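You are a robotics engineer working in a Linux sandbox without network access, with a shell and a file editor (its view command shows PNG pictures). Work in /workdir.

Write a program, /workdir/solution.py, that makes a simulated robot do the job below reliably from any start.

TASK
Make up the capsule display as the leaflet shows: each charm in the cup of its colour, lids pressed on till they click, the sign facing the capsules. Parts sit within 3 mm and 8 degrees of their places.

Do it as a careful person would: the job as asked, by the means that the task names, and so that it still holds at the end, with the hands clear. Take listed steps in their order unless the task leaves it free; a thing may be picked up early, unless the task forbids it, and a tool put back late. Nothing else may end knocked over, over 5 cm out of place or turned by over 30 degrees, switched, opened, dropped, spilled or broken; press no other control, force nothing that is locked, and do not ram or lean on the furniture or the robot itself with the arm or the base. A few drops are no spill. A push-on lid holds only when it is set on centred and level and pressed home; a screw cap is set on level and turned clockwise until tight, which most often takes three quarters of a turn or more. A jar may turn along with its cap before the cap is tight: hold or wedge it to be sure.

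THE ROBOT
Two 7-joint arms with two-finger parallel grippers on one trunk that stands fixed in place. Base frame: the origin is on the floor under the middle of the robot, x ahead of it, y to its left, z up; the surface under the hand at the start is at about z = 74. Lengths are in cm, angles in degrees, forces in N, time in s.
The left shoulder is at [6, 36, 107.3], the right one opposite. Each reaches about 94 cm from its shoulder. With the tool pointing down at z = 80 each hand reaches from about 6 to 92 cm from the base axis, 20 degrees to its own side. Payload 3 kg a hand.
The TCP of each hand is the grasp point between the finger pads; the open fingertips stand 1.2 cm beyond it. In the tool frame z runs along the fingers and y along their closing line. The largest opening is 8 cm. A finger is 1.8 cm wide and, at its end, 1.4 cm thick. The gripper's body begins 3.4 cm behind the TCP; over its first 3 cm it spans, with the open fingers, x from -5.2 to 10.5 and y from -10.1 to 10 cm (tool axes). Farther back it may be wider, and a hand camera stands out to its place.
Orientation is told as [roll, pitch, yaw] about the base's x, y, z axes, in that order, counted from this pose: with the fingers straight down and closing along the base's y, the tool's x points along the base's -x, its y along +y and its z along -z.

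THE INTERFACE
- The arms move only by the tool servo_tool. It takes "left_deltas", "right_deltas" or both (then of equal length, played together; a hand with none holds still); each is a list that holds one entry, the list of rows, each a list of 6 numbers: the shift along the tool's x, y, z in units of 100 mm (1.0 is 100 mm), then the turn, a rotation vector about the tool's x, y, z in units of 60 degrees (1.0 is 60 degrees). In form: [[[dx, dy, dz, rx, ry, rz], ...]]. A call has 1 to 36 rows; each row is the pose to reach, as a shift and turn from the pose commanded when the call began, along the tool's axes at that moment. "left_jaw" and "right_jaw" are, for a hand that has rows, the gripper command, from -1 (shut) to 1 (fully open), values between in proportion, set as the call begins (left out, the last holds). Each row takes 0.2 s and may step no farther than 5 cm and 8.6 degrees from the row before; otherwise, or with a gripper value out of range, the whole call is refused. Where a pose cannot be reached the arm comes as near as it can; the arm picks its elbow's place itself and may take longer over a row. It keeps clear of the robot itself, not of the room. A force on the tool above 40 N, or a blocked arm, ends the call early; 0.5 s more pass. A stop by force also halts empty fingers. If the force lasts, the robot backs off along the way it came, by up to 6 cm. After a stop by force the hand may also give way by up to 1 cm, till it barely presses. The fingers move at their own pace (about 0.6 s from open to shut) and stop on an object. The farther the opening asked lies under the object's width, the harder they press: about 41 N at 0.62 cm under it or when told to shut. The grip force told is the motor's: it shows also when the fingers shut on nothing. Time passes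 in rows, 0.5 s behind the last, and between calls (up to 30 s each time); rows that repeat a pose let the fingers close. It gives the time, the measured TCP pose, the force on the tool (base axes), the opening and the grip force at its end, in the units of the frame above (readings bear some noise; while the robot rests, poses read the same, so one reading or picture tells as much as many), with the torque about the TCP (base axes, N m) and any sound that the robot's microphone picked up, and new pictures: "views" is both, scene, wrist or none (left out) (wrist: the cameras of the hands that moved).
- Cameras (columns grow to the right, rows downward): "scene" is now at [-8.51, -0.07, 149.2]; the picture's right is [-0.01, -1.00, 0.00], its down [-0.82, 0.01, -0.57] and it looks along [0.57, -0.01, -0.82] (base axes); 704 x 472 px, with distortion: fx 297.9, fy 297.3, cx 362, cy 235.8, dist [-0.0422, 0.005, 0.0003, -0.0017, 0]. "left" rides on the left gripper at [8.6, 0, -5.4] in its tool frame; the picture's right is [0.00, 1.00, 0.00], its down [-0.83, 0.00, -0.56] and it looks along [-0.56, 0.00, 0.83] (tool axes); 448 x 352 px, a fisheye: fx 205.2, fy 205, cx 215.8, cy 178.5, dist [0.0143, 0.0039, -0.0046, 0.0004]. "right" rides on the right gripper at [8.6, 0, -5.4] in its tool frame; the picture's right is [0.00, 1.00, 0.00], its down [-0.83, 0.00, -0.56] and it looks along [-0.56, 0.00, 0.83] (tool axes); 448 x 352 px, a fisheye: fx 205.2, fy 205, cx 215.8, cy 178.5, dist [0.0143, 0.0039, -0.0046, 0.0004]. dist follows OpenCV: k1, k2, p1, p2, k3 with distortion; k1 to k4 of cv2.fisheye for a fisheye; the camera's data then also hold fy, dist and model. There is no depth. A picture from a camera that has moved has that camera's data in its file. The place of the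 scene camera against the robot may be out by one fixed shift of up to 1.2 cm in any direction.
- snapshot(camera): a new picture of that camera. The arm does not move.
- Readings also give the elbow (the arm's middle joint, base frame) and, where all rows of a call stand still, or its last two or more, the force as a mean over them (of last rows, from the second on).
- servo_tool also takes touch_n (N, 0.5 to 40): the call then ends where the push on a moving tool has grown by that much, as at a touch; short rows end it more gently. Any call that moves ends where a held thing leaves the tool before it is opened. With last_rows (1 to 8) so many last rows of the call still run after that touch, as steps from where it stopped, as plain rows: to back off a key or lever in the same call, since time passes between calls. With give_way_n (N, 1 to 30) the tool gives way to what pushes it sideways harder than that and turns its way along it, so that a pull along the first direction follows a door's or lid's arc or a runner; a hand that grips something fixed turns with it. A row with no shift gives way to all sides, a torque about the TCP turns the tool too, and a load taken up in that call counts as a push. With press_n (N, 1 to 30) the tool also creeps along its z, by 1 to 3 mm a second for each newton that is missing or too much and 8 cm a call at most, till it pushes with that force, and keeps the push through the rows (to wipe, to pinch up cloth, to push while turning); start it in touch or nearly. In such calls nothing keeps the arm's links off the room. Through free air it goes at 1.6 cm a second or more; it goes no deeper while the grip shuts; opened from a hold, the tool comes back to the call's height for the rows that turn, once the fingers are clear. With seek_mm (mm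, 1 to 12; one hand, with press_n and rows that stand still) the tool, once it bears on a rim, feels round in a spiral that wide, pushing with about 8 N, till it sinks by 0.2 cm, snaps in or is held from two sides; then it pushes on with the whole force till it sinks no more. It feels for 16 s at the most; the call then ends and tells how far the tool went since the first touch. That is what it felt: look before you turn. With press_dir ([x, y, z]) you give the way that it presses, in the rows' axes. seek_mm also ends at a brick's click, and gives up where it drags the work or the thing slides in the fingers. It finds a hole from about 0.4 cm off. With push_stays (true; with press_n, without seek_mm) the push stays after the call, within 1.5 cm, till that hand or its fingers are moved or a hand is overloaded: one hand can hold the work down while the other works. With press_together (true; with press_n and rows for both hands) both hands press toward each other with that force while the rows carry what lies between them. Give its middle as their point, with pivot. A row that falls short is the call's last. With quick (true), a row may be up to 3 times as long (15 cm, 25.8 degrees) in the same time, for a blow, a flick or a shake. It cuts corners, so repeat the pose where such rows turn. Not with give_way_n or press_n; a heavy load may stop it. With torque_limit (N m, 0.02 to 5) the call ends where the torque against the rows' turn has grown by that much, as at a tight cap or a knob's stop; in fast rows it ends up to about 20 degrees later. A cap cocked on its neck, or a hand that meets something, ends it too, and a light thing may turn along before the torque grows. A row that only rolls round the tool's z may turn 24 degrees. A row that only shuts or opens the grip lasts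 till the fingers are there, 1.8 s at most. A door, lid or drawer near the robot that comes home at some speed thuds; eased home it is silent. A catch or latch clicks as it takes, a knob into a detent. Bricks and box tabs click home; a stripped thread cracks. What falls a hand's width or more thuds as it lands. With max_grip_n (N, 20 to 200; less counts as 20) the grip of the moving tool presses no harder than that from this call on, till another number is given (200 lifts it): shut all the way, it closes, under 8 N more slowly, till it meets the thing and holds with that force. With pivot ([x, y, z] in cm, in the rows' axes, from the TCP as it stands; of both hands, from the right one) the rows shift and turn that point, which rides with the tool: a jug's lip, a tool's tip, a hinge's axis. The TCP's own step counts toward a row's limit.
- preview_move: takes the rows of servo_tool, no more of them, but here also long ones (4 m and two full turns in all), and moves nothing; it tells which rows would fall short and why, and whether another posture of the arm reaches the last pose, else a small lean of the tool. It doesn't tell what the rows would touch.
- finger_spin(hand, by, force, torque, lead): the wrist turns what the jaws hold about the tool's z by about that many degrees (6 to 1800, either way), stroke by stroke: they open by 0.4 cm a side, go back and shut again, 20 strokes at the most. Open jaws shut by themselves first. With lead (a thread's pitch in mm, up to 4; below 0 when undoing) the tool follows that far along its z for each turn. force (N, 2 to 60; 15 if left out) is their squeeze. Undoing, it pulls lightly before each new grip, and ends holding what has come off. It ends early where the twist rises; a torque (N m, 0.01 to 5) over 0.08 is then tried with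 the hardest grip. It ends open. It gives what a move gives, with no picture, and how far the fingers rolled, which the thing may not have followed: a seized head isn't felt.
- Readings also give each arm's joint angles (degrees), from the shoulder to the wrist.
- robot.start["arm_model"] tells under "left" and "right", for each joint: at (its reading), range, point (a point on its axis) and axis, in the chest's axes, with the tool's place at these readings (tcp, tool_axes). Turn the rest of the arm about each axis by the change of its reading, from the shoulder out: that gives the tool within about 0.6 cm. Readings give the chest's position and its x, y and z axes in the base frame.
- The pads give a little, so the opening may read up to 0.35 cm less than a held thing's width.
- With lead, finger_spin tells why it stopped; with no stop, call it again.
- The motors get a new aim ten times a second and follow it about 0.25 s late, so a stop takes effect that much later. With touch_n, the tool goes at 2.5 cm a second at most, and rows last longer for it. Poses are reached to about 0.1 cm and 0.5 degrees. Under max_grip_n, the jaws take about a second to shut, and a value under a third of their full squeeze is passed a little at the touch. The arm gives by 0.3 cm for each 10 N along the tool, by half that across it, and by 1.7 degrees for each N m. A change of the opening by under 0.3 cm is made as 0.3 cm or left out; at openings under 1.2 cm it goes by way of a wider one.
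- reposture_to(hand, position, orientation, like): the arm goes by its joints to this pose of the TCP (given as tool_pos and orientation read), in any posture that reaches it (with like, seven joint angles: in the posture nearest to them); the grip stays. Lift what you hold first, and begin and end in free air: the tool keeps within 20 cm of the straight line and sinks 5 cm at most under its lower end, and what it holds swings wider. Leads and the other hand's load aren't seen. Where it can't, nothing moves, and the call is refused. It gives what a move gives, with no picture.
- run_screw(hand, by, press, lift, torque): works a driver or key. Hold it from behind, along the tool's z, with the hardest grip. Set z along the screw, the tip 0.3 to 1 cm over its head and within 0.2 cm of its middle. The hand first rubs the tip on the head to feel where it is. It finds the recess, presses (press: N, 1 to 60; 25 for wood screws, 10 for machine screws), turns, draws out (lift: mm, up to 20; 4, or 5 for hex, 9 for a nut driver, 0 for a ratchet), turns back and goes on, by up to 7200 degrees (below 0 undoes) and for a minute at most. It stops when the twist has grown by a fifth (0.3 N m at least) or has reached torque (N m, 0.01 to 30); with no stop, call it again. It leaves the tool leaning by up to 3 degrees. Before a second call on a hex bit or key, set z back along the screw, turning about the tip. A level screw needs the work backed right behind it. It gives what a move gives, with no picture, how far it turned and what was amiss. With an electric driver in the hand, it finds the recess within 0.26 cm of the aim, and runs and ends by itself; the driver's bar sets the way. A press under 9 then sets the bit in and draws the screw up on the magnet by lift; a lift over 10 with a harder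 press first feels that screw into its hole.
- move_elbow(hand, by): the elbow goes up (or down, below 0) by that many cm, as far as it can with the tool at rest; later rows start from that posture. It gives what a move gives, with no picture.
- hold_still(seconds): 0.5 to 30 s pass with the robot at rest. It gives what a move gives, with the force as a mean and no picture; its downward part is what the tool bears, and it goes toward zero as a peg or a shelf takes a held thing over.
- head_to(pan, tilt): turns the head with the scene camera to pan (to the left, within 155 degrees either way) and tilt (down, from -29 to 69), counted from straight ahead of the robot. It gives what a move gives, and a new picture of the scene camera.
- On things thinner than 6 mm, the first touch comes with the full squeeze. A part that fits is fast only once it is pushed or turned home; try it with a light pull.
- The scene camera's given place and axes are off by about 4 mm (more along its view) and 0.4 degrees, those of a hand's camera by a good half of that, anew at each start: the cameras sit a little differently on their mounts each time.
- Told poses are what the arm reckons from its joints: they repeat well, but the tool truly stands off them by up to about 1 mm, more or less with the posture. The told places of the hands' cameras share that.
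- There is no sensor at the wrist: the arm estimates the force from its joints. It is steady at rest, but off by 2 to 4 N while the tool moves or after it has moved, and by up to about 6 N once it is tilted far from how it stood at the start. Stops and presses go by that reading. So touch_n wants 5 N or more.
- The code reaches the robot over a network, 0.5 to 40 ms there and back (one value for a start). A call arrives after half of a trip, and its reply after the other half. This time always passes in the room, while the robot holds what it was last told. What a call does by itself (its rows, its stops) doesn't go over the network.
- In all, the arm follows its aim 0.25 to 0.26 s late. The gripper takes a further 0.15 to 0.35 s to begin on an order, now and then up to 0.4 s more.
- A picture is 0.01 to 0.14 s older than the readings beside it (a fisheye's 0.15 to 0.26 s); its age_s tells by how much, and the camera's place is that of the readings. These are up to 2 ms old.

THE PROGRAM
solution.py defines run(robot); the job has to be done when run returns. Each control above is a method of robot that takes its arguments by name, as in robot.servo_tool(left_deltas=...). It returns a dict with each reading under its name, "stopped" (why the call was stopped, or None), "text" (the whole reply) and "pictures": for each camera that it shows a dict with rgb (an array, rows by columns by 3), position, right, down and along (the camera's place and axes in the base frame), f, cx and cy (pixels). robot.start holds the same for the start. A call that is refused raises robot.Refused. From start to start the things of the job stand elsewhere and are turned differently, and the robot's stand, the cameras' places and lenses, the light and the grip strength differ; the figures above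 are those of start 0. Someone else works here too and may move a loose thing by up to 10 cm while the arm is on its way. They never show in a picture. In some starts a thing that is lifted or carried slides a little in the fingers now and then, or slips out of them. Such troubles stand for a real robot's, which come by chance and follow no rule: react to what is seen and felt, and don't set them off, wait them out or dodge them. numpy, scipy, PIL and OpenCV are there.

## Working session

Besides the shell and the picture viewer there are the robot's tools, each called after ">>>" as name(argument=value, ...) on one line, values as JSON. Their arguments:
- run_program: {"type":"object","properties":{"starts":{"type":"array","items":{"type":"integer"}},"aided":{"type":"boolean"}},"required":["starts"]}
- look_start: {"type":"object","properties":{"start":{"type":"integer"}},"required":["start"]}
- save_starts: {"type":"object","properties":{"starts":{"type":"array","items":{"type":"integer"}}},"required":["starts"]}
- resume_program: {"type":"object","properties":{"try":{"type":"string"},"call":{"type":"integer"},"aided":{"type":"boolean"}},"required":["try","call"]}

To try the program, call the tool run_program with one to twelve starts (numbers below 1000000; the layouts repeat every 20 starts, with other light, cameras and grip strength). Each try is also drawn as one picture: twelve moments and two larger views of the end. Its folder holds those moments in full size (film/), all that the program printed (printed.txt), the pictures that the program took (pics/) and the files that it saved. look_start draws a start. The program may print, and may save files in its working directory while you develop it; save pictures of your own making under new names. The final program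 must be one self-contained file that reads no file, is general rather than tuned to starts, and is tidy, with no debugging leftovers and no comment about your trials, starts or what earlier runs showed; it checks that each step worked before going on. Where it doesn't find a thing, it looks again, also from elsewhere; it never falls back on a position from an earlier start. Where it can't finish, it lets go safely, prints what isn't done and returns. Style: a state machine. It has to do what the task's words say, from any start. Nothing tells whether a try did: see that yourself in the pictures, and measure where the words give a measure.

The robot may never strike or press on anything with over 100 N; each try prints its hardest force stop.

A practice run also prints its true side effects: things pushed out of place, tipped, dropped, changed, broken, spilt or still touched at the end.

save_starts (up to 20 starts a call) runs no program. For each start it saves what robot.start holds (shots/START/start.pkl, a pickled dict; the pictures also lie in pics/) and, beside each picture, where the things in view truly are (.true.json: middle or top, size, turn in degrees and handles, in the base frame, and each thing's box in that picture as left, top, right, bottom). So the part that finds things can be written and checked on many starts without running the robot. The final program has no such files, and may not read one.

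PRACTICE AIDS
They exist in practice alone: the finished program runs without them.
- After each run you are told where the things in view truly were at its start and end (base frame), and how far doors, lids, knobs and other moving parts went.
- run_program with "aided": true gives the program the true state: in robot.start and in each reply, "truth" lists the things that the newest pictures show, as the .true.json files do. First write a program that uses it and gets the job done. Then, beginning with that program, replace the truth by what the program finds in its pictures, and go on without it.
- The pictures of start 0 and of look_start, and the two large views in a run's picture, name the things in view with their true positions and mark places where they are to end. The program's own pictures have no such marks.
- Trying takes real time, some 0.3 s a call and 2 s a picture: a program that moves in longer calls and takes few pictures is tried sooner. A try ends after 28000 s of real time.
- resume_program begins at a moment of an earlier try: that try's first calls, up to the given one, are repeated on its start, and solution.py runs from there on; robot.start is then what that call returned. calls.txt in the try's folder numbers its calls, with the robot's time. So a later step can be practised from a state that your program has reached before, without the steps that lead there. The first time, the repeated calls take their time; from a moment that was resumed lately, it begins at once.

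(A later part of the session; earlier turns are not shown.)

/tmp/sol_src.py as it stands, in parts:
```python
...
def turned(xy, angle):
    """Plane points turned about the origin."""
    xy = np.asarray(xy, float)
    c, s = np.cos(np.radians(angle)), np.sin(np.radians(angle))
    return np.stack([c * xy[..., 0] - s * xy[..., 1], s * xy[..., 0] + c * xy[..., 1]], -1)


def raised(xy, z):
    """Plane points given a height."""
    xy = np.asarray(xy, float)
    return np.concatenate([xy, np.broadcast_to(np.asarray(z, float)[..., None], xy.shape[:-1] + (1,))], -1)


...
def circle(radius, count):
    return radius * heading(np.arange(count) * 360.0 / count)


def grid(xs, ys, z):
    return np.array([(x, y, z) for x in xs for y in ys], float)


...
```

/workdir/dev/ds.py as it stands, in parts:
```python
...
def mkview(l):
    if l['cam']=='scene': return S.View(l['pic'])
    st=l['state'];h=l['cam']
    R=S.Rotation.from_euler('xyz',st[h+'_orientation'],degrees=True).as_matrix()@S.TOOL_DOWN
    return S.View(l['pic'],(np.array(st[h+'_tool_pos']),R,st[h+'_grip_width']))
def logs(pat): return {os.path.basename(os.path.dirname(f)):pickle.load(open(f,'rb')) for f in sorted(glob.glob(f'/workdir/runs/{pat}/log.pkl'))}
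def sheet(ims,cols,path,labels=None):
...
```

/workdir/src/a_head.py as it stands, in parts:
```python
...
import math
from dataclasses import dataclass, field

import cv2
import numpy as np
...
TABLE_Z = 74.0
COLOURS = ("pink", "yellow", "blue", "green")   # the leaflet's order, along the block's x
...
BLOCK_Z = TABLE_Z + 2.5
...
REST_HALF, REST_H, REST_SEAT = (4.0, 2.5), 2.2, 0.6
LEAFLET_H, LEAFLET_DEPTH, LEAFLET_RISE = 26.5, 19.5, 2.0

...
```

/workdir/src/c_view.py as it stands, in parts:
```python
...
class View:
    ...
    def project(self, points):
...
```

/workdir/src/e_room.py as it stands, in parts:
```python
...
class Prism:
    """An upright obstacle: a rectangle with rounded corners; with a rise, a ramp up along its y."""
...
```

```bash
cd /workdir && cat src/e_room.py src/f_arm.py && cat dev/rec.py dev/ds.py dev/mont.py dev/e5.py
```

```text
# ---------------------------------------------------------------------------- clearance
@dataclass
class Prism:
    """An upright obstacle: a rectangle with rounded corners; with a rise, a ramp up along its y."""
    xy: np.ndarray
    top: float
    yaw: float = 0.0
    half: tuple = (0.0, 0.0)
    radius: float = 0.0
    rise: float = 0.0

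    def distance(self, xy):
        beyond = np.abs(turned(np.asarray(xy) - self.xy, -self.yaw)) - self.half
        return np.linalg.norm(np.maximum(beyond, 0), axis=-1) - self.radius

    def height(self, xy, margin):
        top = self.top
        if self.rise:
            into = turned(xy - self.xy, -self.yaw)[..., 1] + self.half[1] + margin
            top = np.minimum(top, TABLE_Z + self.rise * into)
        return np.where(self.distance(xy) <= margin, top, TABLE_Z)


class Relief:
    """The height of the table and of what stands on it, everything widened by a margin."""
    CELL, CORNER, SHAPE = 0.2, np.array([0.0, -90.0]), np.array([600, 900])

    def __init__(self, prisms, margin):
        self.map = np.full(self.SHAPE, TABLE_Z, np.float32)
        for prism in prisms:
            span = np.hypot(*prism.half) + prism.radius + margin + self.CELL
            (i0, j0), (i1, j1) = self._cell(prism.xy - span), self._cell(prism.xy + span)
            xy = np.moveaxis(np.mgrid[i0:i1, j0:j1], 0, -1) * self.CELL + self.CORNER
            self.map[i0:i1, j0:j1] = np.maximum(self.map[i0:i1, j0:j1], prism.height(xy, margin))

    def _cell(self, xy):
        return np.clip(np.rint((xy - self.CORNER) / self.CELL).astype(int), 0, self.SHAPE - 1)

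    def at(self, xy):
        cell = self._cell(np.asarray(xy, float))
        return self.map[cell[..., 0], cell[..., 1]]

    def lowest(self, shape, xy, yaw):
        """The lowest TCP height at which a hand of this shape, pointing down, stays clear."""
        xy, yaw = np.asarray(xy, float), np.asarray(yaw, float)
        ground = self.at(xy[..., None, :] + turned(shape[:, :2] * (-1, 1), yaw[..., None]))
        return (ground + shape[:, 2]).max(-1)


def hand_shape(width):
    """Points, in tool axes, on the side of the hand that faces the table."""
    half, across = width / 2, (-0.9, -0.3, 0.3, 0.9)
    finger = np.vstack([grid(across, half + np.array([0.0, 0.45, 0.9, 1.4]), TIP),
                        grid(across, [half + 1.8], -0.9), grid(across, [half + 2.2], -1.5),
                        grid((-1.1, 0.0, 1.1), [half + 2.6], -2.0)])
    body = grid(np.linspace(-2.2, 2.2, 6), np.linspace(-10.2, 10.2, 24), -3.4)
    plug = grid(np.linspace(-5.2, -3.0, 4), np.linspace(-1.8, 1.8, 5), -4.1)
    camera = grid(np.linspace(3.0, 11.0, 10), np.linspace(-1.8, 1.8, 5), -4.4)
    return np.vstack([finger, finger * (1, -1, 1), body, plug, camera, raised(circle(6.0, 16), -9.5)])


# ---------------------------------------------------------------------------- the arms
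class Arm:
    """One arm: its readings, the pose it was last told to take, and moves in the base frame."""

    def __init__(self, robot, side, readings):
        self.robot, self.side, self.readings = robot, side, readings
        model = robot.start["arm_model"][side]
        chest = np.array(readings["chest position"], float)
        self.shoulder = (chest + np.array(model["point"][0]) @ np.array(readings["chest axes"]))[:2]
        self.handed = -np.sign(model["axis"][-1][2])
        self.wrist_range = np.sort(-self.handed * np.array(model["range"][-1], float))
        self.aim = self.pos, self.axes
        self.mount = np.zeros(6)
        self.calibrated = False

    def reading(self, name):
        return self.readings[f"{self.side}_{name}"]

    @property
    def pos(self):
        return np.array(self.reading("tool_pos"), float)

    @property
    def axes(self):
        return Rotation.from_euler("xyz", self.reading("orientation"), degrees=True).as_matrix() @ TOOL_DOWN

    @property
    def width(self):
        return float(self.reading("grip_width"))

    @property
    def yaw(self):
        """The yaw aimed at, counted on past a half turn as the wrist joint has it."""
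        closing = self.aim[1][:, 1]
        yaw = math.degrees(math.atan2(-closing[0], closing[1]))
        by_joint = self.bearing(self.pos[:2]) - self.handed * self.reading("joint angles")[-1]
        return float(by_joint + wrap(yaw - by_joint))

    def bearing(self, xy):
        d = np.asarray(xy) - self.shoulder
        return np.degrees(np.arctan2(d[..., 1], d[..., 0]))

    def reaches(self, xy, spare=0.0):
        r = np.linalg.norm(np.asarray(xy) - self.shoulder, axis=-1)
        return (r >= REACH[0] + spare) & (r <= REACH[1] - spare)

    def turns_to(self, xy, yaw, spare=10.0):
        twist = yaw - self.bearing(xy)
        return (twist >= self.wrist_range[0] + spare) & (twist <= self.wrist_range[1] - spare)

    def follow(self, poses, step=4.5, turn=8.0, hold=0, width=None, **options):
        """Go through the poses (place, axes) on straight lines; tell why it stopped, if it did."""
        rows, (pos, axes) = [], self.aim
        for goal, goal_axes in poses:
            shift = np.asarray(goal, float) - pos
            twist = Rotation.from_matrix(goal_axes @ axes.T).as_rotvec(degrees=True)
            count = max(1, math.ceil(max(np.linalg.norm(shift) / step, np.linalg.norm(twist) / turn) - 1e-6))
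            rows += [(pos + shift * k / count, spin(twist * k / count) @ axes) for k in range(1, count + 1)]
            pos, axes = rows[-1]
        rows += rows[-1:] * hold
        if width is not None:
            options[f"{self.side}_jaw"] = float(np.clip(width / 4.0 - 1.0, -1.0, 1.0))
        for first in range(0, len(rows), 36):
            stopped = self._play(rows[first:first + 36], options)
            if stopped:
                return stopped
        return None

    def _play(self, rows, options):
        pos, axes = self.aim
        deltas = [[*(axes.T @ (p - pos) / 10.0), *(Rotation.from_matrix(axes.T @ a).as_rotvec(degrees=True) / 60.0)]
                  for p, a in rows]
        reply = self.robot.servo_tool(**{f"{self.side}_deltas": [np.array(deltas).tolist()]}, **options)
        self.readings.update(reply)
        self.aim = rows[-1]
        astray = (np.linalg.norm(self.aim[0] - self.pos) > 0.5
                  or Rotation.from_matrix(self.aim[1].T @ self.axes).magnitude() > math.radians(2))
        if reply["stopped"] or astray:
            self.aim = self.pos, self.axes
        return reply["stopped"]

    def go(self, pos, axes=None, **options):
        return self.follow([(pos, self.aim[1] if axes is None else axes)], **options)

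    def shift(self, by, **options):
        return self.go(self.aim[0] + by, **options)

    def stay(self, rows, **options):
        return self.follow([self.aim], hold=rows - 1, **options)

    def look(self):
        picture = self.robot.snapshot(camera=self.side)["pictures"][self.side]
        return View(picture, (self.pos, self.axes, self.width)).remount(self.mount)


# ---- dev only: record calls
import pickle as _pickle, time as _time
class Recorder:
    def __init__(s, robot):
        s._r=robot; s.start=robot.start; s.Refused=robot.Refused; s.log=[]; s.calls=[]; s.tag=''; s.state=dict(robot.start); s.truth=robot.start.get('truth')
    def __getattr__(s,name):
        f=getattr(s._r,name)
        def call(**kw):
            rep=f(**kw)
            s.state.update(rep); s.truth=rep.get('truth',s.truth)
            s.calls.append((name,kw,rep))
            for cam,pic in rep.get('pictures',{}).items():
                s.log.append(dict(tag=s.tag,cam=cam,pic=pic,call=len(s.calls),truth=rep.get('truth'),state={k:v for k,v in s.state.items() if k not in('pictures','arm_model','truth')}))
            return rep
        return call
    def save(s):
        _pickle.dump(s.log,open('log.pkl','wb'))
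        _pickle.dump((s.start,[(n,k,{a:b for a,b in r.items() if a!='pictures'}) for n,k,r in s.calls]),open('calls.pkl','wb'))
def truth_prisms(T,skip=None):
    P=[]
    for t in T:
        if t is skip: continue
        xy=np.array(t['centre'][:2]); top=t['foot_top_z'][1]; n=t['name']
        if 'block' in n: P.append(Prism(xy,top,t['yaw'],BLOCK_HALF))
        elif n=='capsule sign': P+= [Prism(xy,top,t['yaw'],SIGN_HALF),Prism(xy,TABLE_Z+REST_H,t['yaw'],REST_HALF)]
        elif n=='leaflet': P.append(Prism(xy,top,t['yaw'],(21,9.65),rise=LEAFLET_RISE))
        elif 'cup' in n or 'lid' in n: P.append(Prism(xy,top,radius=2.4))
        elif 'charm' in n: P.append(Prism(xy,top,radius=1.4))
    return P
import pickle,glob,sys,os,time
import numpy as np, cv2
def load_src(*names):
    g={}
    src=''.join(open(f).read() for f in sorted(glob.glob('/workdir/src/*.py')))
    import types
    m=types.ModuleType('sol'); sys.modules['sol']=m
    open('/tmp/sol_src.py','w').write(src)
    exec(compile(src,'/tmp/sol_src.py','exec'),m.__dict__)
    return m
S=load_src()
def mkview(l):
    if l['cam']=='scene': return S.View(l['pic'])
    st=l['state'];h=l['cam']
    R=S.Rotation.from_euler('xyz',st[h+'_orientation'],degrees=True).as_matrix()@S.TOOL_DOWN
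    return S.View(l['pic'],(np.array(st[h+'_tool_pos']),R,st[h+'_grip_width']))
def logs(pat): return {os.path.basename(os.path.dirname(f)):pickle.load(open(f,'rb')) for f in sorted(glob.glob(f'/workdir/runs/{pat}/log.pkl'))}
def sheet(ims,cols,path,labels=None):
    h=max(i.shape[0] for i in ims);w=max(i.shape[1] for i in ims); out=[]
    for k,i in enumerate(ims):
        if i.ndim==2: i=np.dstack([i]*3)
        o=np.zeros((h,w,3),np.uint8); o[:i.shape[0],:i.shape[1]]=np.clip(i,0,255)
        if labels: cv2.putText(o,str(labels[k]),(3,14),0,0.45,(255,0,0),1)
        out.append(o)
    while len(out)%cols: out.append(out[0]*0)
    cv2.imwrite(path,np.vstack([np.hstack(out[k:k+cols]) for k in range(0,len(out),cols)])[...,::-1])
def crop(v,P,r,sc):
    c=v.project(P); M=np.array([[sc,0,(r-c[0])*sc],[0,sc,(r-c[1])*sc]],float)
    return cv2.warpAffine(v.rgb,M,(int(2*r*sc),int(2*r*sc)),flags=cv2.INTER_CUBIC), (lambda uv:(np.asarray(uv)-c+r)*sc)
import sys,pickle,cv2,numpy as np
# usage: mont.py log.pkl out idx,idx,... scale cols [rot]
log=pickle.load(open(sys.argv[1],'rb')); idx=[int(i) for i in sys.argv[3].split(',')]; sc=float(sys.argv[4]); cols=int(sys.argv[5])
ims=[]
for i in idx:
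    im=log[i]['pic']['rgb'][...,::-1]
    if len(sys.argv)>6: im=im[::-1,::-1]
    im=cv2.resize(np.ascontiguousarray(im),(int(448*sc),int(352*sc)),interpolation=cv2.INTER_CUBIC)
    cv2.putText(im,f"{i} {log[i].get('tag','')}",(5,22),0,0.7,(0,0,255),2); ims.append(im)
while len(ims)%cols: ims.append(ims[0]*0)
cv2.imwrite(sys.argv[2],np.vstack([np.hstack(ims[k:k+cols]) for k in range(0,len(ims),cols)]))
def run(robot):
    r=Recorder(robot); rd=dict(robot.start)
    arms={h:Arm(r,h,rd) for h in HANDS}
    def park(a):
        s=1 if a.side=='left' else -1
        fly(a,np.array([40,52*s]),0,104)
    def fly(a,xy,yaw,z,**k):
        p0,y0=a.aim[0],a.yaw
        n=max(2,int(max(np.linalg.norm(xy-p0[:2])/4,abs(yaw-y0)/7.5))+1)
        t=np.linspace(0,1,n+1); P=p0[:2]+t[:,None]*(xy-p0[:2]); Y=y0+t*(yaw-y0)
        Z=np.maximum(np.maximum(p0[2]+t*(z-p0[2]),86),ndimage.maximum_filter1d(rel.lowest(hand_shape(8),P,Y),3)+1)
        s=a.follow([(np.r_[P[i],Z[i]],tool_axes(Y[i])) for i in range(n+1)]+[(np.r_[xy,z],tool_axes(yaw))],hold=1,**k)
        if s: print('STOP',s)
    rel=Relief([],1)
    for a in arms.values(): park(a)
    r.tag='scene'; r.snapshot(camera='scene'); T=r.truth
    print([t['name'] for t in T if t['name']=='leaflet'])
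    blk=[t for t in T if 'block' in t['name']][0]; B=np.array(blk['centre'][:2])
    if not any(t['name']=='leaflet' for t in T): T=T+[dict(name='leaflet',centre=[B[0]+20,B[1],0],yaw=-90,foot_top_z=[74,100.5])]
    rel=Relief(truth_prisms(T),1.5)
    for a in arms.values():
        s=1 if a.side=='left' else -1
        for k,(dx,dy) in enumerate(((-4,22*s),(-6,0))):
            fly(a,B+(dx,dy),0,104); r.tag='high'; a.look()
        for yaw in (0,-90*s,-170*s,60*s):
            xy=B+6*heading(yaw)
            while not a.reaches(xy): xy=xy+(a.shoulder-xy)/80
            z=max(84,rel.lowest(hand_shape(8),xy,yaw)+1)
            fly(a,xy,yaw,z); r.tag='block'; a.look()
        a.stay(6,width=0); r.tag='shut'; a.look(); a.stay(5,width=8)
        for t in T:
            n=t['name']; xy=np.array(t['centre'][:2])
            if not any(w in n for w in('cup','lid','charm','capsule sign')): continue
            if (xy[1]>B[1]-3)!=(s>0): continue
            best=None
            for yaw in (np.arange(-200,200,10) if 'sign' not in n else [t['yaw']+180,t['yaw'],t['yaw']+360]):
                c=xy+8.6*heading(yaw)*('sign' not in n)
                if not(a.reaches(c) and a.turns_to(c,yaw) and a.turns_to(xy,yaw)): continue
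                z1=max(80,rel.lowest(hand_shape(8),c,yaw)+.7); z2=max(79.5,rel.lowest(hand_shape(8),xy,yaw)+.7)
                cost=z1+z2+abs(yaw-a.yaw)/100
                if best is None or cost<best[0]: best=(cost,yaw,c,z1,z2)
            if best is None: print('no view',n); continue
            _,yaw,c,z1,z2=best
            if 'sign' in n:
                fly(a,xy+5*heading(yaw-90),yaw-90,88); r.tag='signface'; a.look()
                fly(a,xy,yaw,86); r.tag='signedge'; a.look(); continue
            fly(a,c,yaw,z1); r.tag='nadir '+n; a.look(); r.log[-1]['thing']=t
            fly(a,xy,yaw,z2); r.tag='pre '+n; a.look(); r.log[-1]['thing']=t
        park(a)
    r.save()
```

```bash
cd /workdir && cat > /tmp/a.py <<'E'
import sys; sys.path.insert(0,'/workdir/dev')
from ds import *
L=logs('008_start*')
print({k:[(i,l['tag']) for i,l in enumerate(v)] for k,v in L.items()}['008_start36'])
ims=[v[0]['pic']['rgb'] for v in L.values()]
sheet(ims[:4],2,'/workdir/v/a.png',list(L)[:4])
v=L['008_start36']
sheet([l['pic']['rgb'] for l in v[1:17]],4,'/workdir/v/b.png',[l['tag'] for l in v[1:17]])
for t in v[0]['truth']: print(t)
E
python /tmp/a.py; nproc; free -g
```

```text
[(0, 'scene'), (1, 'high'), (2, 'high'), (3, 'block'), (4, 'block'), (5, 'block'), (6, 'block'), (7, 'shut'), (8, 'nadir capsule cup'), (9, 'pre capsule cup'), (10, 'nadir heart charm'), (11, 'pre heart charm'), (12, 'nadir capsule cup'), (13, 'pre capsule cup'), (14, 'nadir capsule cup'), (15, 'pre capsule cup'), (16, 'nadir bear charm'), (17, 'pre bear charm'), (18, 'high'), (19, 'high'), (20, 'block'), (21, 'block'), (22, 'block'), (23, 'block'), (24, 'shut'), (25, 'nadir star charm'), (26, 'pre star charm'), (27, 'nadir capsule cup'), (28, 'pre capsule cup'), (29, 'nadir dice charm'), (30, 'pre dice charm'),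 (31, 'signface'), (32, 'signedge'), (33, 'nadir capsule lid'), (34, 'pre capsule lid'), (35, 'nadir capsule lid'), (36, 'pre capsule lid'), (37, 'nadir capsule lid'), (38, 'pre capsule lid'), (39, 'nadir capsule lid'), (40, 'pre capsule lid')]
{'name': 'capsule display block', 'centre': [56.7, 12.5, 75.2], 'size': [28.4, 11.2, 2.5], 'yaw': 89.0, 'tilt': 0, 'foot_top_z': [74.0, 76.5]}
{'name': 'capsule cup', 'centre': [31.7, 17.3, 75.3], 'size': [4.7, 4.7, 2.7], 'yaw': 0.0, 'tilt': 0, 'foot_top_z': [74.0, 76.7]}
{'name': 'heart charm', 'centre': [40.9, 18.2, 74.6], 'size': [2.4, 2.2, 1.3], 'yaw': 2.0, 'tilt': 0, 'foot_top_z': [74.0, 75.3]}
{'name': 'capsule cup', 'centre': [34.2, 25.6, 75.3], 'size': [4.7, 4.7, 2.7], 'yaw': 96.0, 'tilt': 0, 'foot_top_z': [74.0, 76.7]}
{'name': 'star charm', 'centre': [52.7, -6.7, 74.6], 'size': [2.4, 2.3, 1.3], 'yaw': 101.0, 'tilt': 0, 'foot_top_z': [74.0, 75.3]}
{'name': 'capsule cup', 'centre': [34.9, -8.6, 75.3], 'size': [4.7, 4.7, 2.7], 'yaw': -172.0, 'tilt': 0, 'foot_top_z': [74.0, 76.7]}
{'name': 'dice charm', 'centre': [64.1, -14.9, 74.8], 'size': [1.7, 1.7, 1.7], 'yaw': 145.0, 'tilt': 0, 'foot_top_z': [74.0, 75.7]}
{'name': 'capsule cup', 'centre': [33.8, 42.1, 75.3], 'size': [4.7, 4.7, 2.7], 'yaw': -112.0, 'tilt': 0, 'foot_top_z': [74.0, 76.7]}
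{'name': 'bear charm', 'centre': [42.7, 38.0, 74.6], 'size': [2.0, 2.1, 1.3], 'yaw': -151.0, 'tilt': 0, 'foot_top_z': [74.0, 75.3]}
{'name': 'capsule sign', 'centre': [57.1, -17.2, 78.8], 'size': [10.0, 0.3, 8.5], 'yaw': -73.0, 'tilt': 0, 'foot_top_z': [74.6, 83.1]}
{'name': 'capsule lid', 'centre': [40.1, 6.9, 75.3], 'size': [4.8, 4.8, 2.6], 'yaw': 119.0, 'tilt': 0, 'foot_top_z': [74.0, 76.6]}
{'name': 'capsule lid', 'centre': [33.1, -25.1, 75.3], 'size': [4.8, 4.8, 2.6], 'yaw': 54.0, 'tilt': 0, 'foot_top_z': [74.0, 76.6]}
{'name': 'capsule lid', 'centre': [41.9, -16.3, 75.3], 'size': [4.8, 4.8, 2.6], 'yaw': -81.0, 'tilt': 0, 'foot_top_z': [74.0, 76.6]}
{'name': 'capsule lid', 'centre': [44.5, -4.0, 75.3], 'size': [4.8, 4.8, 2.6], 'yaw': 73.0, 'tilt': 0, 'foot_top_z': [74.0, 76.6]}
{'name': 'screw-on key ring', 'centre': [44.9, 46.5, 77.0], 'size': [2.8, 1.5, 4.1], 'yaw': -90.0, 'tilt': 0, 'foot_top_z': [74.9, 79.0]}
{'name': 'star bead', 'centre': [45.0, 51.2, 75.4], 'size': [2.5, 2.4, 0.9], 'yaw': -90.0, 'tilt': 0, 'foot_top_z': [74.9, 75.8]}
2
               total        used        free      shared  buff/cache   available
Mem:               3           0           3           0           0           3
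Swap:              0           0           0
```

View /workdir/v/a.png

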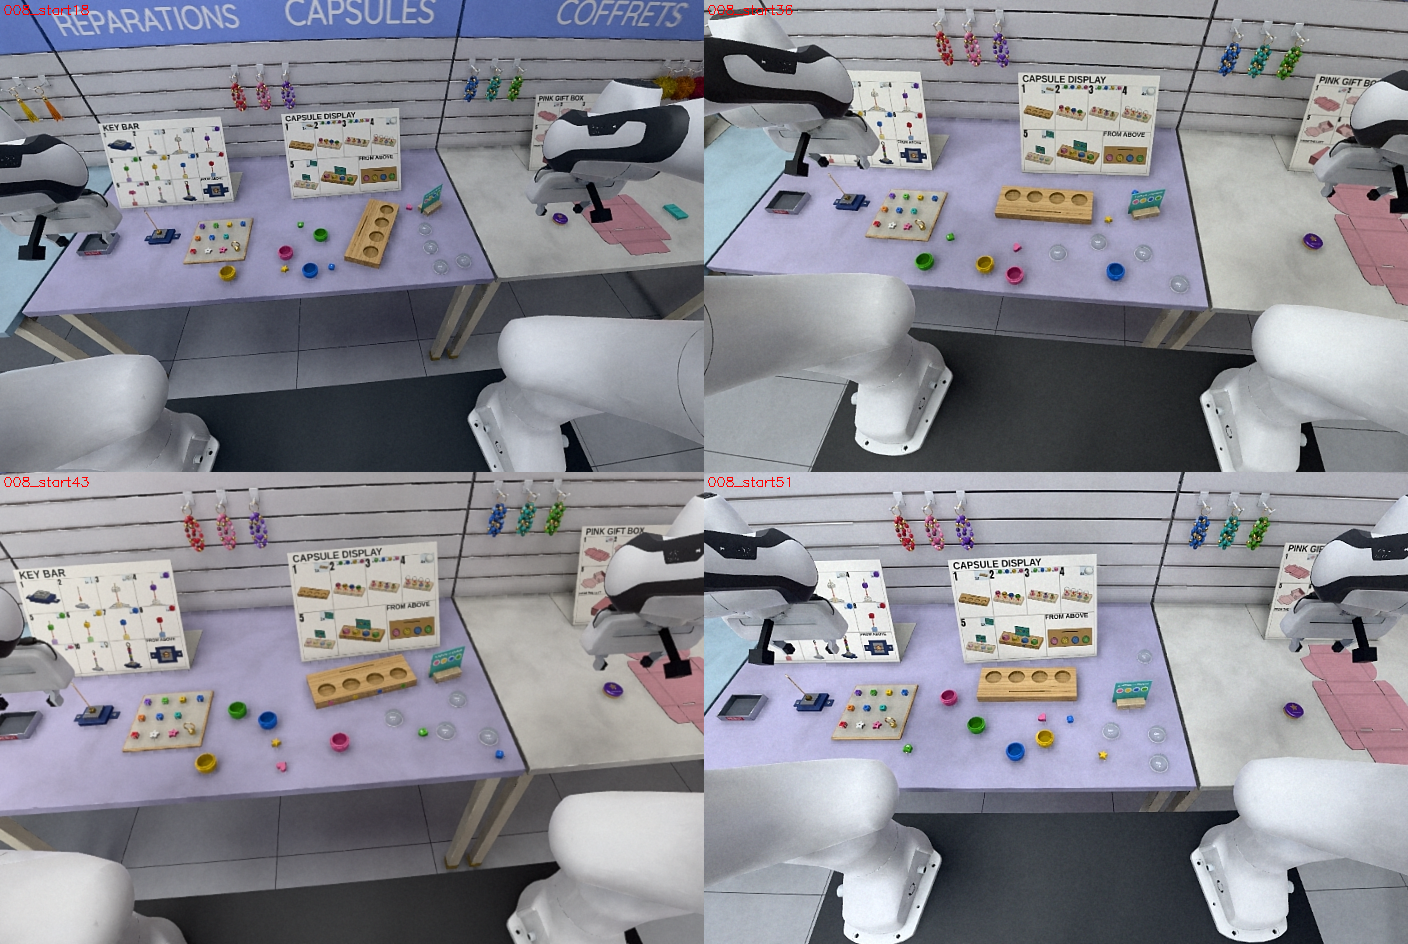

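View /workdir/v/b.png

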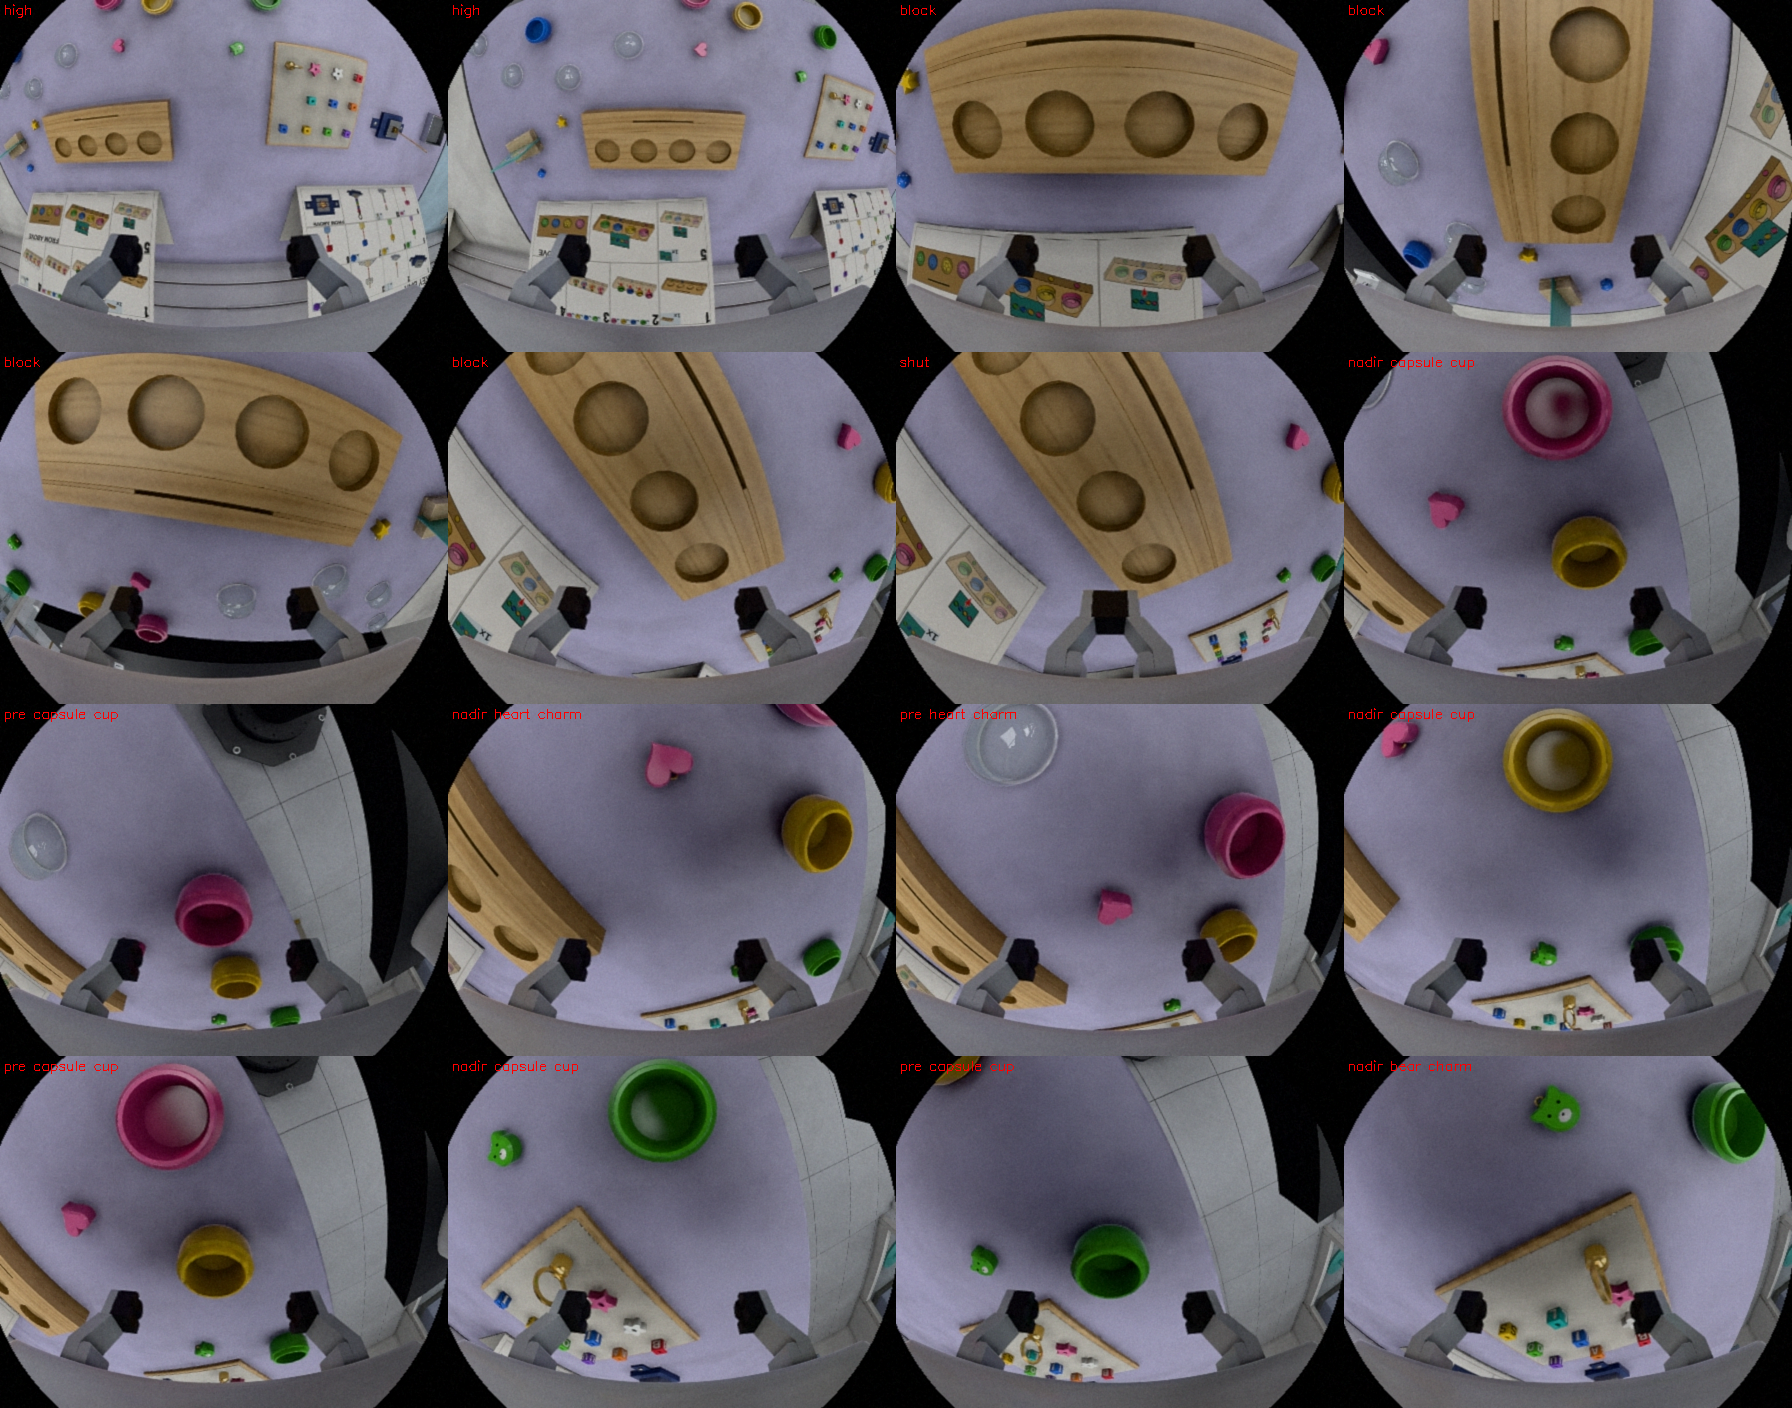

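```bash
cd /workdir && python - <<'E'
import re
s=open('src/c_view.py').read()
s+='''
    def shows(self, points):
        """Whether the points fall into the picture, clear of the camera's own hand."""
        points = np.asarray(points, float)
        pixels, rays = self.project(points), points - self.pos
        ahead = rays @ self.axes[:, 2] / np.linalg.norm(rays, axis=-1)
        shown = np.all((pixels >= 3) & (pixels <= self.size - 4), -1) & (ahead > FIELD)
        if self.tool is not None:
            cell = np.clip(np.rint(pixels).astype(int), 0, self.size - 1)
            shown &= ~self.own_hand[cell[..., 1], cell[..., 0]] & (rays @ self.tool[1] @ BODY_SIGHT > 0)
        return shown

    @cached_property
    def own_hand(self):
        pos, axes, width = self.tool
        mask = np.zeros(self.size[::-1], np.uint8)
        for side in (1, -1):
            for upper, lower in zip(FINGER[:-1], FINGER[1:]):
                corners = [(x, side * (width / 2 + y), z) for z, *ys in (upper, lower) for y in ys for x in (-1.0, 1.0)]
                cv2.fillConvexPoly(mask, cv2.convexHull(self.project(pos + corners @ axes.T).astype(np.int32)), 1)
        return cv2.dilate(mask, np.ones((7, 7), np.uint8)) > 0

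    @cached_property
    def tint(self):
        """Each pixel's colour against the table's, as logarithms of red and blue over green."""
        logs = np.log(cv2.GaussianBlur(self.rgb.astype(np.float32), (0, 0), 0.7) + 15.0)
        tint = logs[..., ::2] - logs[..., 1:2]
        some = cv2.blur(tint, (5, 5))[::3, ::3][logs[::3, ::3, 1] > np.log(65.0)]
        some = some[(some[:, 0] > -0.08) & (some.sum(1) > 0.09) & (np.abs(some - LILAC).max(1) < 0.15)]
        table = np.median(some, 0) if len(some) > 200 else LILAC
        for _ in range(4):
            near = some[np.linalg.norm(some - table, axis=1) < 0.04]
            table = near.mean(0) if len(near) > 200 else table
        return (tint - table).astype(np.float32)

    def sample(self, image, pixels):
        pixels = np.asarray(pixels, np.float32)
        flat = pixels.reshape(-1, pixels.shape[-2], 2)
        values = cv2.remap(image, flat, None, cv2.INTER_LINEAR, borderMode=cv2.BORDER_REPLICATE)
        return values.reshape(pixels.shape[:-1] + image.shape[2:])
'''
open('src/c_view.py','w').write(s)
h=open('src/a_head.py').read()
h=h.replace("from dataclasses import dataclass, field\n","from dataclasses import dataclass, field\nfrom functools import cached_property\n")
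h+='''FINGER = ((1.25, 0.0, 1.4), (-0.6, 0.0, 1.5), (-2.2, 1.2, 2.7), (-3.6, 1.0, 2.8))   # z, inner and outer y
FIELD = 0.42                   # cosine of the widest angle that a lens shows
BODY_SIGHT = np.array([0.38, 0.0, 1.0])   # a hand camera sees past its gripper's body on this side of a plane
LILAC = np.array([0.04, 0.14])
'''
open('src/a_head.py','w').write(h)
E
cat > /tmp/a.py <<'E'
import sys; sys.path.insert(0,'/workdir/dev')
from ds import *
L=logs('008_start*')
ims=[]
for k,i in [('008_start36',3),('008_start36',7),('008_start9',9),('008_start18',1),('008_start43',20),('008_start64',24)]:
    v=mkview(L[k][i]); uv=np.moveaxis(np.mgrid[0:448,0:352],0,-1).transpose(1,0,2)
    sh=v.shows(v.pos+10*v.rays(uv))
    im=v.rgb.astype(float)*1.5; im[~sh]=im[~sh]*0.6+[100,0,0]
    ims.append(im)
sheet(ims,3,'/workdir/v/a.png')
print(np.where(L['008_start36'][3]['pic']['rgb'][178].max(1)>20)[0][[0,-1]])
E
python /tmp/a.py
```

```text
[  0 447]
```

View /workdir/v/a.png

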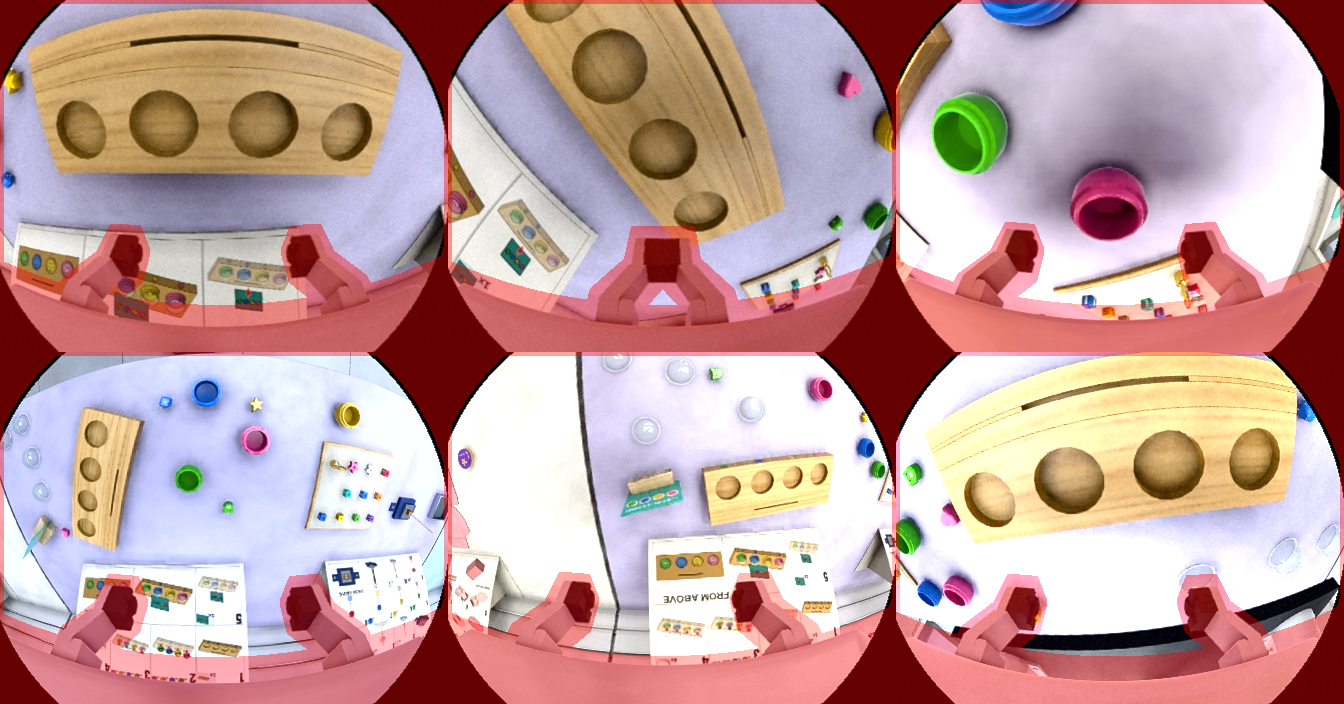

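```bash
cd /workdir && sed -i 's/^FIELD = 0.42 /FIELD = 0.45 /' src/a_head.py && cat > src/d1_plan.py <<'E'


# ---------------------------------------------------------------------------- finding things
HUES = {"pink": (-25, 70), "yellow": (-97, -45), "blue": (110, 172), "green": (-142, -99), "teal": (178, 212)}


def coloured(tint, colour, strength):
    low, high = HUES[colour]
    hue = np.degrees(np.arctan2(tint[..., 1], tint[..., 0]))
    return ((hue - low) % 360 <= high - low) & (np.linalg.norm(tint, axis=-1) > strength)


def disc(radius):
    return cv2.getStructuringElement(cv2.MORPH_ELLIPSE, (2 * round(radius) + 1,) * 2)


class Plan:
    """A picture laid flat on a level plane, so that sizes and places read in centimetres."""
    CELL, CORNER, SHAPE = 0.25, np.array([12.0, -62.0]), (330, 560)

    def __init__(self, view, z):
        self.view, self.z = view, z
        self.xy = np.moveaxis(np.indices(self.SHAPE), 0, -1) * self.CELL + self.CORNER
        points = raised(self.xy, z)
        pixels = view.project(points)
        self.slant = np.linalg.norm(self.xy - view.pos[:2], axis=-1) / (view.pos[2] - z)
        self.seen = view.shows(points) & (self.slant < 2.2)
        self.tint = view.sample(view.tint, pixels)
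        self.lit = self.seen & (view.sample(view.rgb, pixels).max(-1) > 35)
        soft = cv2.GaussianBlur(self.tint, (0, 0), 1.0)
        self.greyness = -soft.sum(-1)
        self.table = self.lit & (np.linalg.norm(soft, axis=-1) < 0.065)
        self.white = self.lit & (np.linalg.norm(soft - (-0.04, -0.2), axis=-1) < 0.125)

    def having(self, colour, strength):
        return self.lit & coloured(self.tint, colour, strength)

    def at(self, layer, xy):
        cell = np.rint((xy - self.CORNER) / self.CELL).astype(int)
        cell = np.clip(cell, 0, np.array(self.SHAPE) - 1)
        return layer[cell[..., 0], cell[..., 1]]

    def blobs(self, mask, least):
        """The connected patches of a mask that cover at least this area."""
        count, labels, stats, _ = cv2.connectedComponentsWithStats(mask.astype(np.uint8))
        return [labels == k for k in range(1, count) if stats[k, cv2.CC_STAT_AREA] * self.CELL ** 2 >= least]

    def area(self, blob):
        return blob.sum() * self.CELL ** 2

    def grown(self, blob, by):
        return cv2.dilate(blob.astype(np.uint8), disc(by / self.CELL)) > 0

    def opened(self, mask, by):
        return cv2.morphologyEx(mask.astype(np.uint8), cv2.MORPH_OPEN, disc(by / self.CELL)) > 0

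    def on_table(self, blob):
        """The share of a patch's surroundings that is bare table."""
        around = self.grown(blob, 2.0) & ~self.grown(blob, 0.8) & self.seen
        return self.table[around].mean() if around.any() else 0.0

    def whole(self, blob):
        return self.seen[self.grown(blob, 0.3)].all()

    def box(self, blob):
        """The middle, the long and the short side, and the yaw of the rectangle round a patch."""
        middle, sides, yaw = cv2.minAreaRect(self.xy[blob].astype(np.float32))
        return np.array(middle), max(sides), min(sides), yaw if sides[0] >= sides[1] else yaw + 90.0


def spot_block(view):
    """The block's rough place and the line it lies along."""
    plan = Plan(view, BLOCK_Z - 0.6)
    for blob in plan.blobs(plan.opened(plan.having("yellow", 0.36), 1.5), 220):
        middle, length, width, yaw = plan.box(blob)
        if 26.5 < length < 33 and 9.5 < width < 16:
            return middle, yaw
    return None


def spot_leaflet(view, block_xy):
    """The leaflet, by the straight line where its white face meets the table behind the block."""
    plan = Plan(view, TABLE_Z)
    white, table = (cv2.GaussianBlur(m.astype(np.float32), (0, 0), 1.5) for m in (plan.white, plan.table))
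    along, beside = np.linspace(-20, 20, 21), np.array([-24.0, -22.5, 22.5, 24.0])
    places = block_xy + grid(np.arange(5, 30, 0.4), np.arange(-25, 25, 0.7), 0)[:, :2]
    best = 0.0, None
    for yaw in range(-106, -73, 2):
        def mean(layer, xs, y):
            return plan.at(layer, places[:, None] + turned(np.c_[xs, np.full(len(xs), y)], yaw)).mean(1)
        score = (mean(white, along, 0.6) - mean(white, along, -0.8) - mean(table, along, 0.6)
                 + 0.3 * mean(table, along, -0.8) + 0.3 * mean(table, beside, 0.6))
        if score.max() > best[0]:
            best = score.max(), (places[score.argmax()], yaw)
    if best[0] < 0.5:
        return None
    foot, yaw = best[1]
    return Prism(foot + turned((0, LEAFLET_DEPTH / 2), yaw), TABLE_Z + LEAFLET_H, yaw,
                 (LEAFLET_WIDTH / 2 + 1.0, LEAFLET_DEPTH / 2), rise=LEAFLET_RISE)


def spot_trays(view):
    """Pale trays of other work that stand on the table."""
    plan, trays = Plan(view, TABLE_Z + 0.9), []
    for blob in plan.blobs(plan.opened(plan.white, 0.5), 100):
        middle, length, width, yaw = plan.box(blob)
        if length < 26 and plan.on_table(ndimage.binary_fill_holes(blob)) > 0.3:
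            trays.append(Prism(middle, TABLE_Z + TRAY_H, yaw, (length / 2 + 0.4, width / 2 + 0.4)))
    return trays


def spot_parts(view, fixtures):
    """Rough places of the cups, charms and lids that lie on the table apart from the fixtures."""
    plan, parts = Plan(view, TABLE_Z + 1.1), []
    free = plan.lit & ~covered(plan, fixtures)
    for colour in COLOURS:
        for blob in plan.blobs(plan.having(colour, 0.24) & free, 1.0):
            blob = ndimage.binary_fill_holes(blob)
            size = plan.area(blob) / (1 + 0.65 * plan.slant[blob].mean())
            kind = "cup" if size > 9.5 else "charm"
            if 1.0 < size < 34 and plan.on_table(blob) > 0.35 and plan.whole(blob):
                parts.append(Part(kind, colour, plan.xy[blob].mean(0)))
    faint = free & (plan.greyness > 0.05) & (np.linalg.norm(plan.tint, axis=-1) < 0.3)
    depth = cv2.GaussianBlur(cv2.distanceTransform(faint.astype(np.uint8), cv2.DIST_L2, 5), (0, 0), 1.5) * plan.CELL
    peaks = (depth == cv2.dilate(depth, disc(3.0 / plan.CELL))) & (depth > 1.2) & (depth < 3.3)
    for xy in plan.xy[peaks]:
        ring = xy + circle(4.0, 32)
        if plan.at(plan.seen, xy + circle(2.6, 16)).all() and plan.at(plan.table, ring).mean() > 0.4:
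            parts.append(Part("lid", None, xy))
    return parts


def covered(plan, prisms):
    """The cells of a plan where the picture shows one of these prisms instead."""
    mask = np.zeros(plan.SHAPE, np.uint8)
    eye = plan.view.pos
    for prism in prisms:
        corners = prism.corners(0.4)
        corners[:, 2] = np.minimum(corners[:, 2], eye[2] - 1.0)
        cast = eye[:2] + (corners[:, :2] - eye[:2]) * (eye[2] - plan.z) / (eye[2] - corners[:, 2:])
        cv2.fillConvexPoly(mask, cv2.convexHull(((cast - plan.CORNER) / plan.CELL)[:, ::-1].astype(np.int32)), 1)
    return mask > 0


@dataclass
class Part:
    kind: str
    colour: str
    xy: np.ndarray
    yaw: float = 0.0
E
python - <<'E'
s=open('/workdir/src/e_room.py').read()
s=s.replace('''    def height(self, xy, margin):''','''    def corners(self, margin):
        half = np.array(self.half) + self.radius + margin
        xy = self.xy + turned(half * [(1, 1), (1, -1), (-1, -1), (-1, 1)], self.yaw)
        return np.vstack([raised(xy, TABLE_Z), raised(xy, self.height(xy, 2 * margin + self.radius))])

    def height(self, xy, margin):''')
open('/workdir/src/e_room.py','w').write(s)
h=open('/workdir/src/a_head.py').read()
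h=h.replace("LEAFLET_H, LEAFLET_DEPTH, LEAFLET_RISE = 26.5, 19.5, 2.0","LEAFLET_WIDTH, LEAFLET_DEPTH, LEAFLET_H, LEAFLET_RISE = 42.0, 19.5, 26.5, 2.0\nTRAY_H = 5.0")
open('/workdir/src/a_head.py','w').write(h)
E
cat >> dev/ds.py <<'E'
def starts():
    out={}
    for s in range(20):
        st=pickle.load(open(f'/workdir/shots/{s}/start.pkl','rb'))
        import json
        f=glob.glob(f'/workdir/shots/{s}/**/*scene*.true.json',recursive=True)[0]
        T=json.load(open(f)); out[s]=(st,T)
    return out
def draw(v,im,P,col,closed=True,sc=1,off=(0,0)):
    cv2.polylines(im,[np.rint(((v.project(P)-off)+0.5)*sc*8-4).astype(np.int32)],closed,col,1,cv2.LINE_AA,3)
E
cat > /tmp/a.py <<'E'
import sys; sys.path.insert(0,'/workdir/dev')
from ds import *
L=logs('00[78]_start*'); ST=starts()
print(type(ST[0][1]), str(ST[0][1])[:300])
E
python /tmp/a.py
```

```text
<class 'dict'> {'time_s': 0.0, 'things': [{'name': 'capsule display block', 'centre': [53.0, 15.2, 75.2], 'size': [28.4, 11.2, 2.5], 'yaw': -90.0, 'tilt': 0, 'foot_top_z': [74.0, 76.5], 'box': [266, 193, 358, 225]}, {'name': 'capsule cup', 'centre': [31.1, 11.8, 75.3], 'size': [4.7, 4.7, 2.7], 'yaw': 173.0, 'tilt'
```

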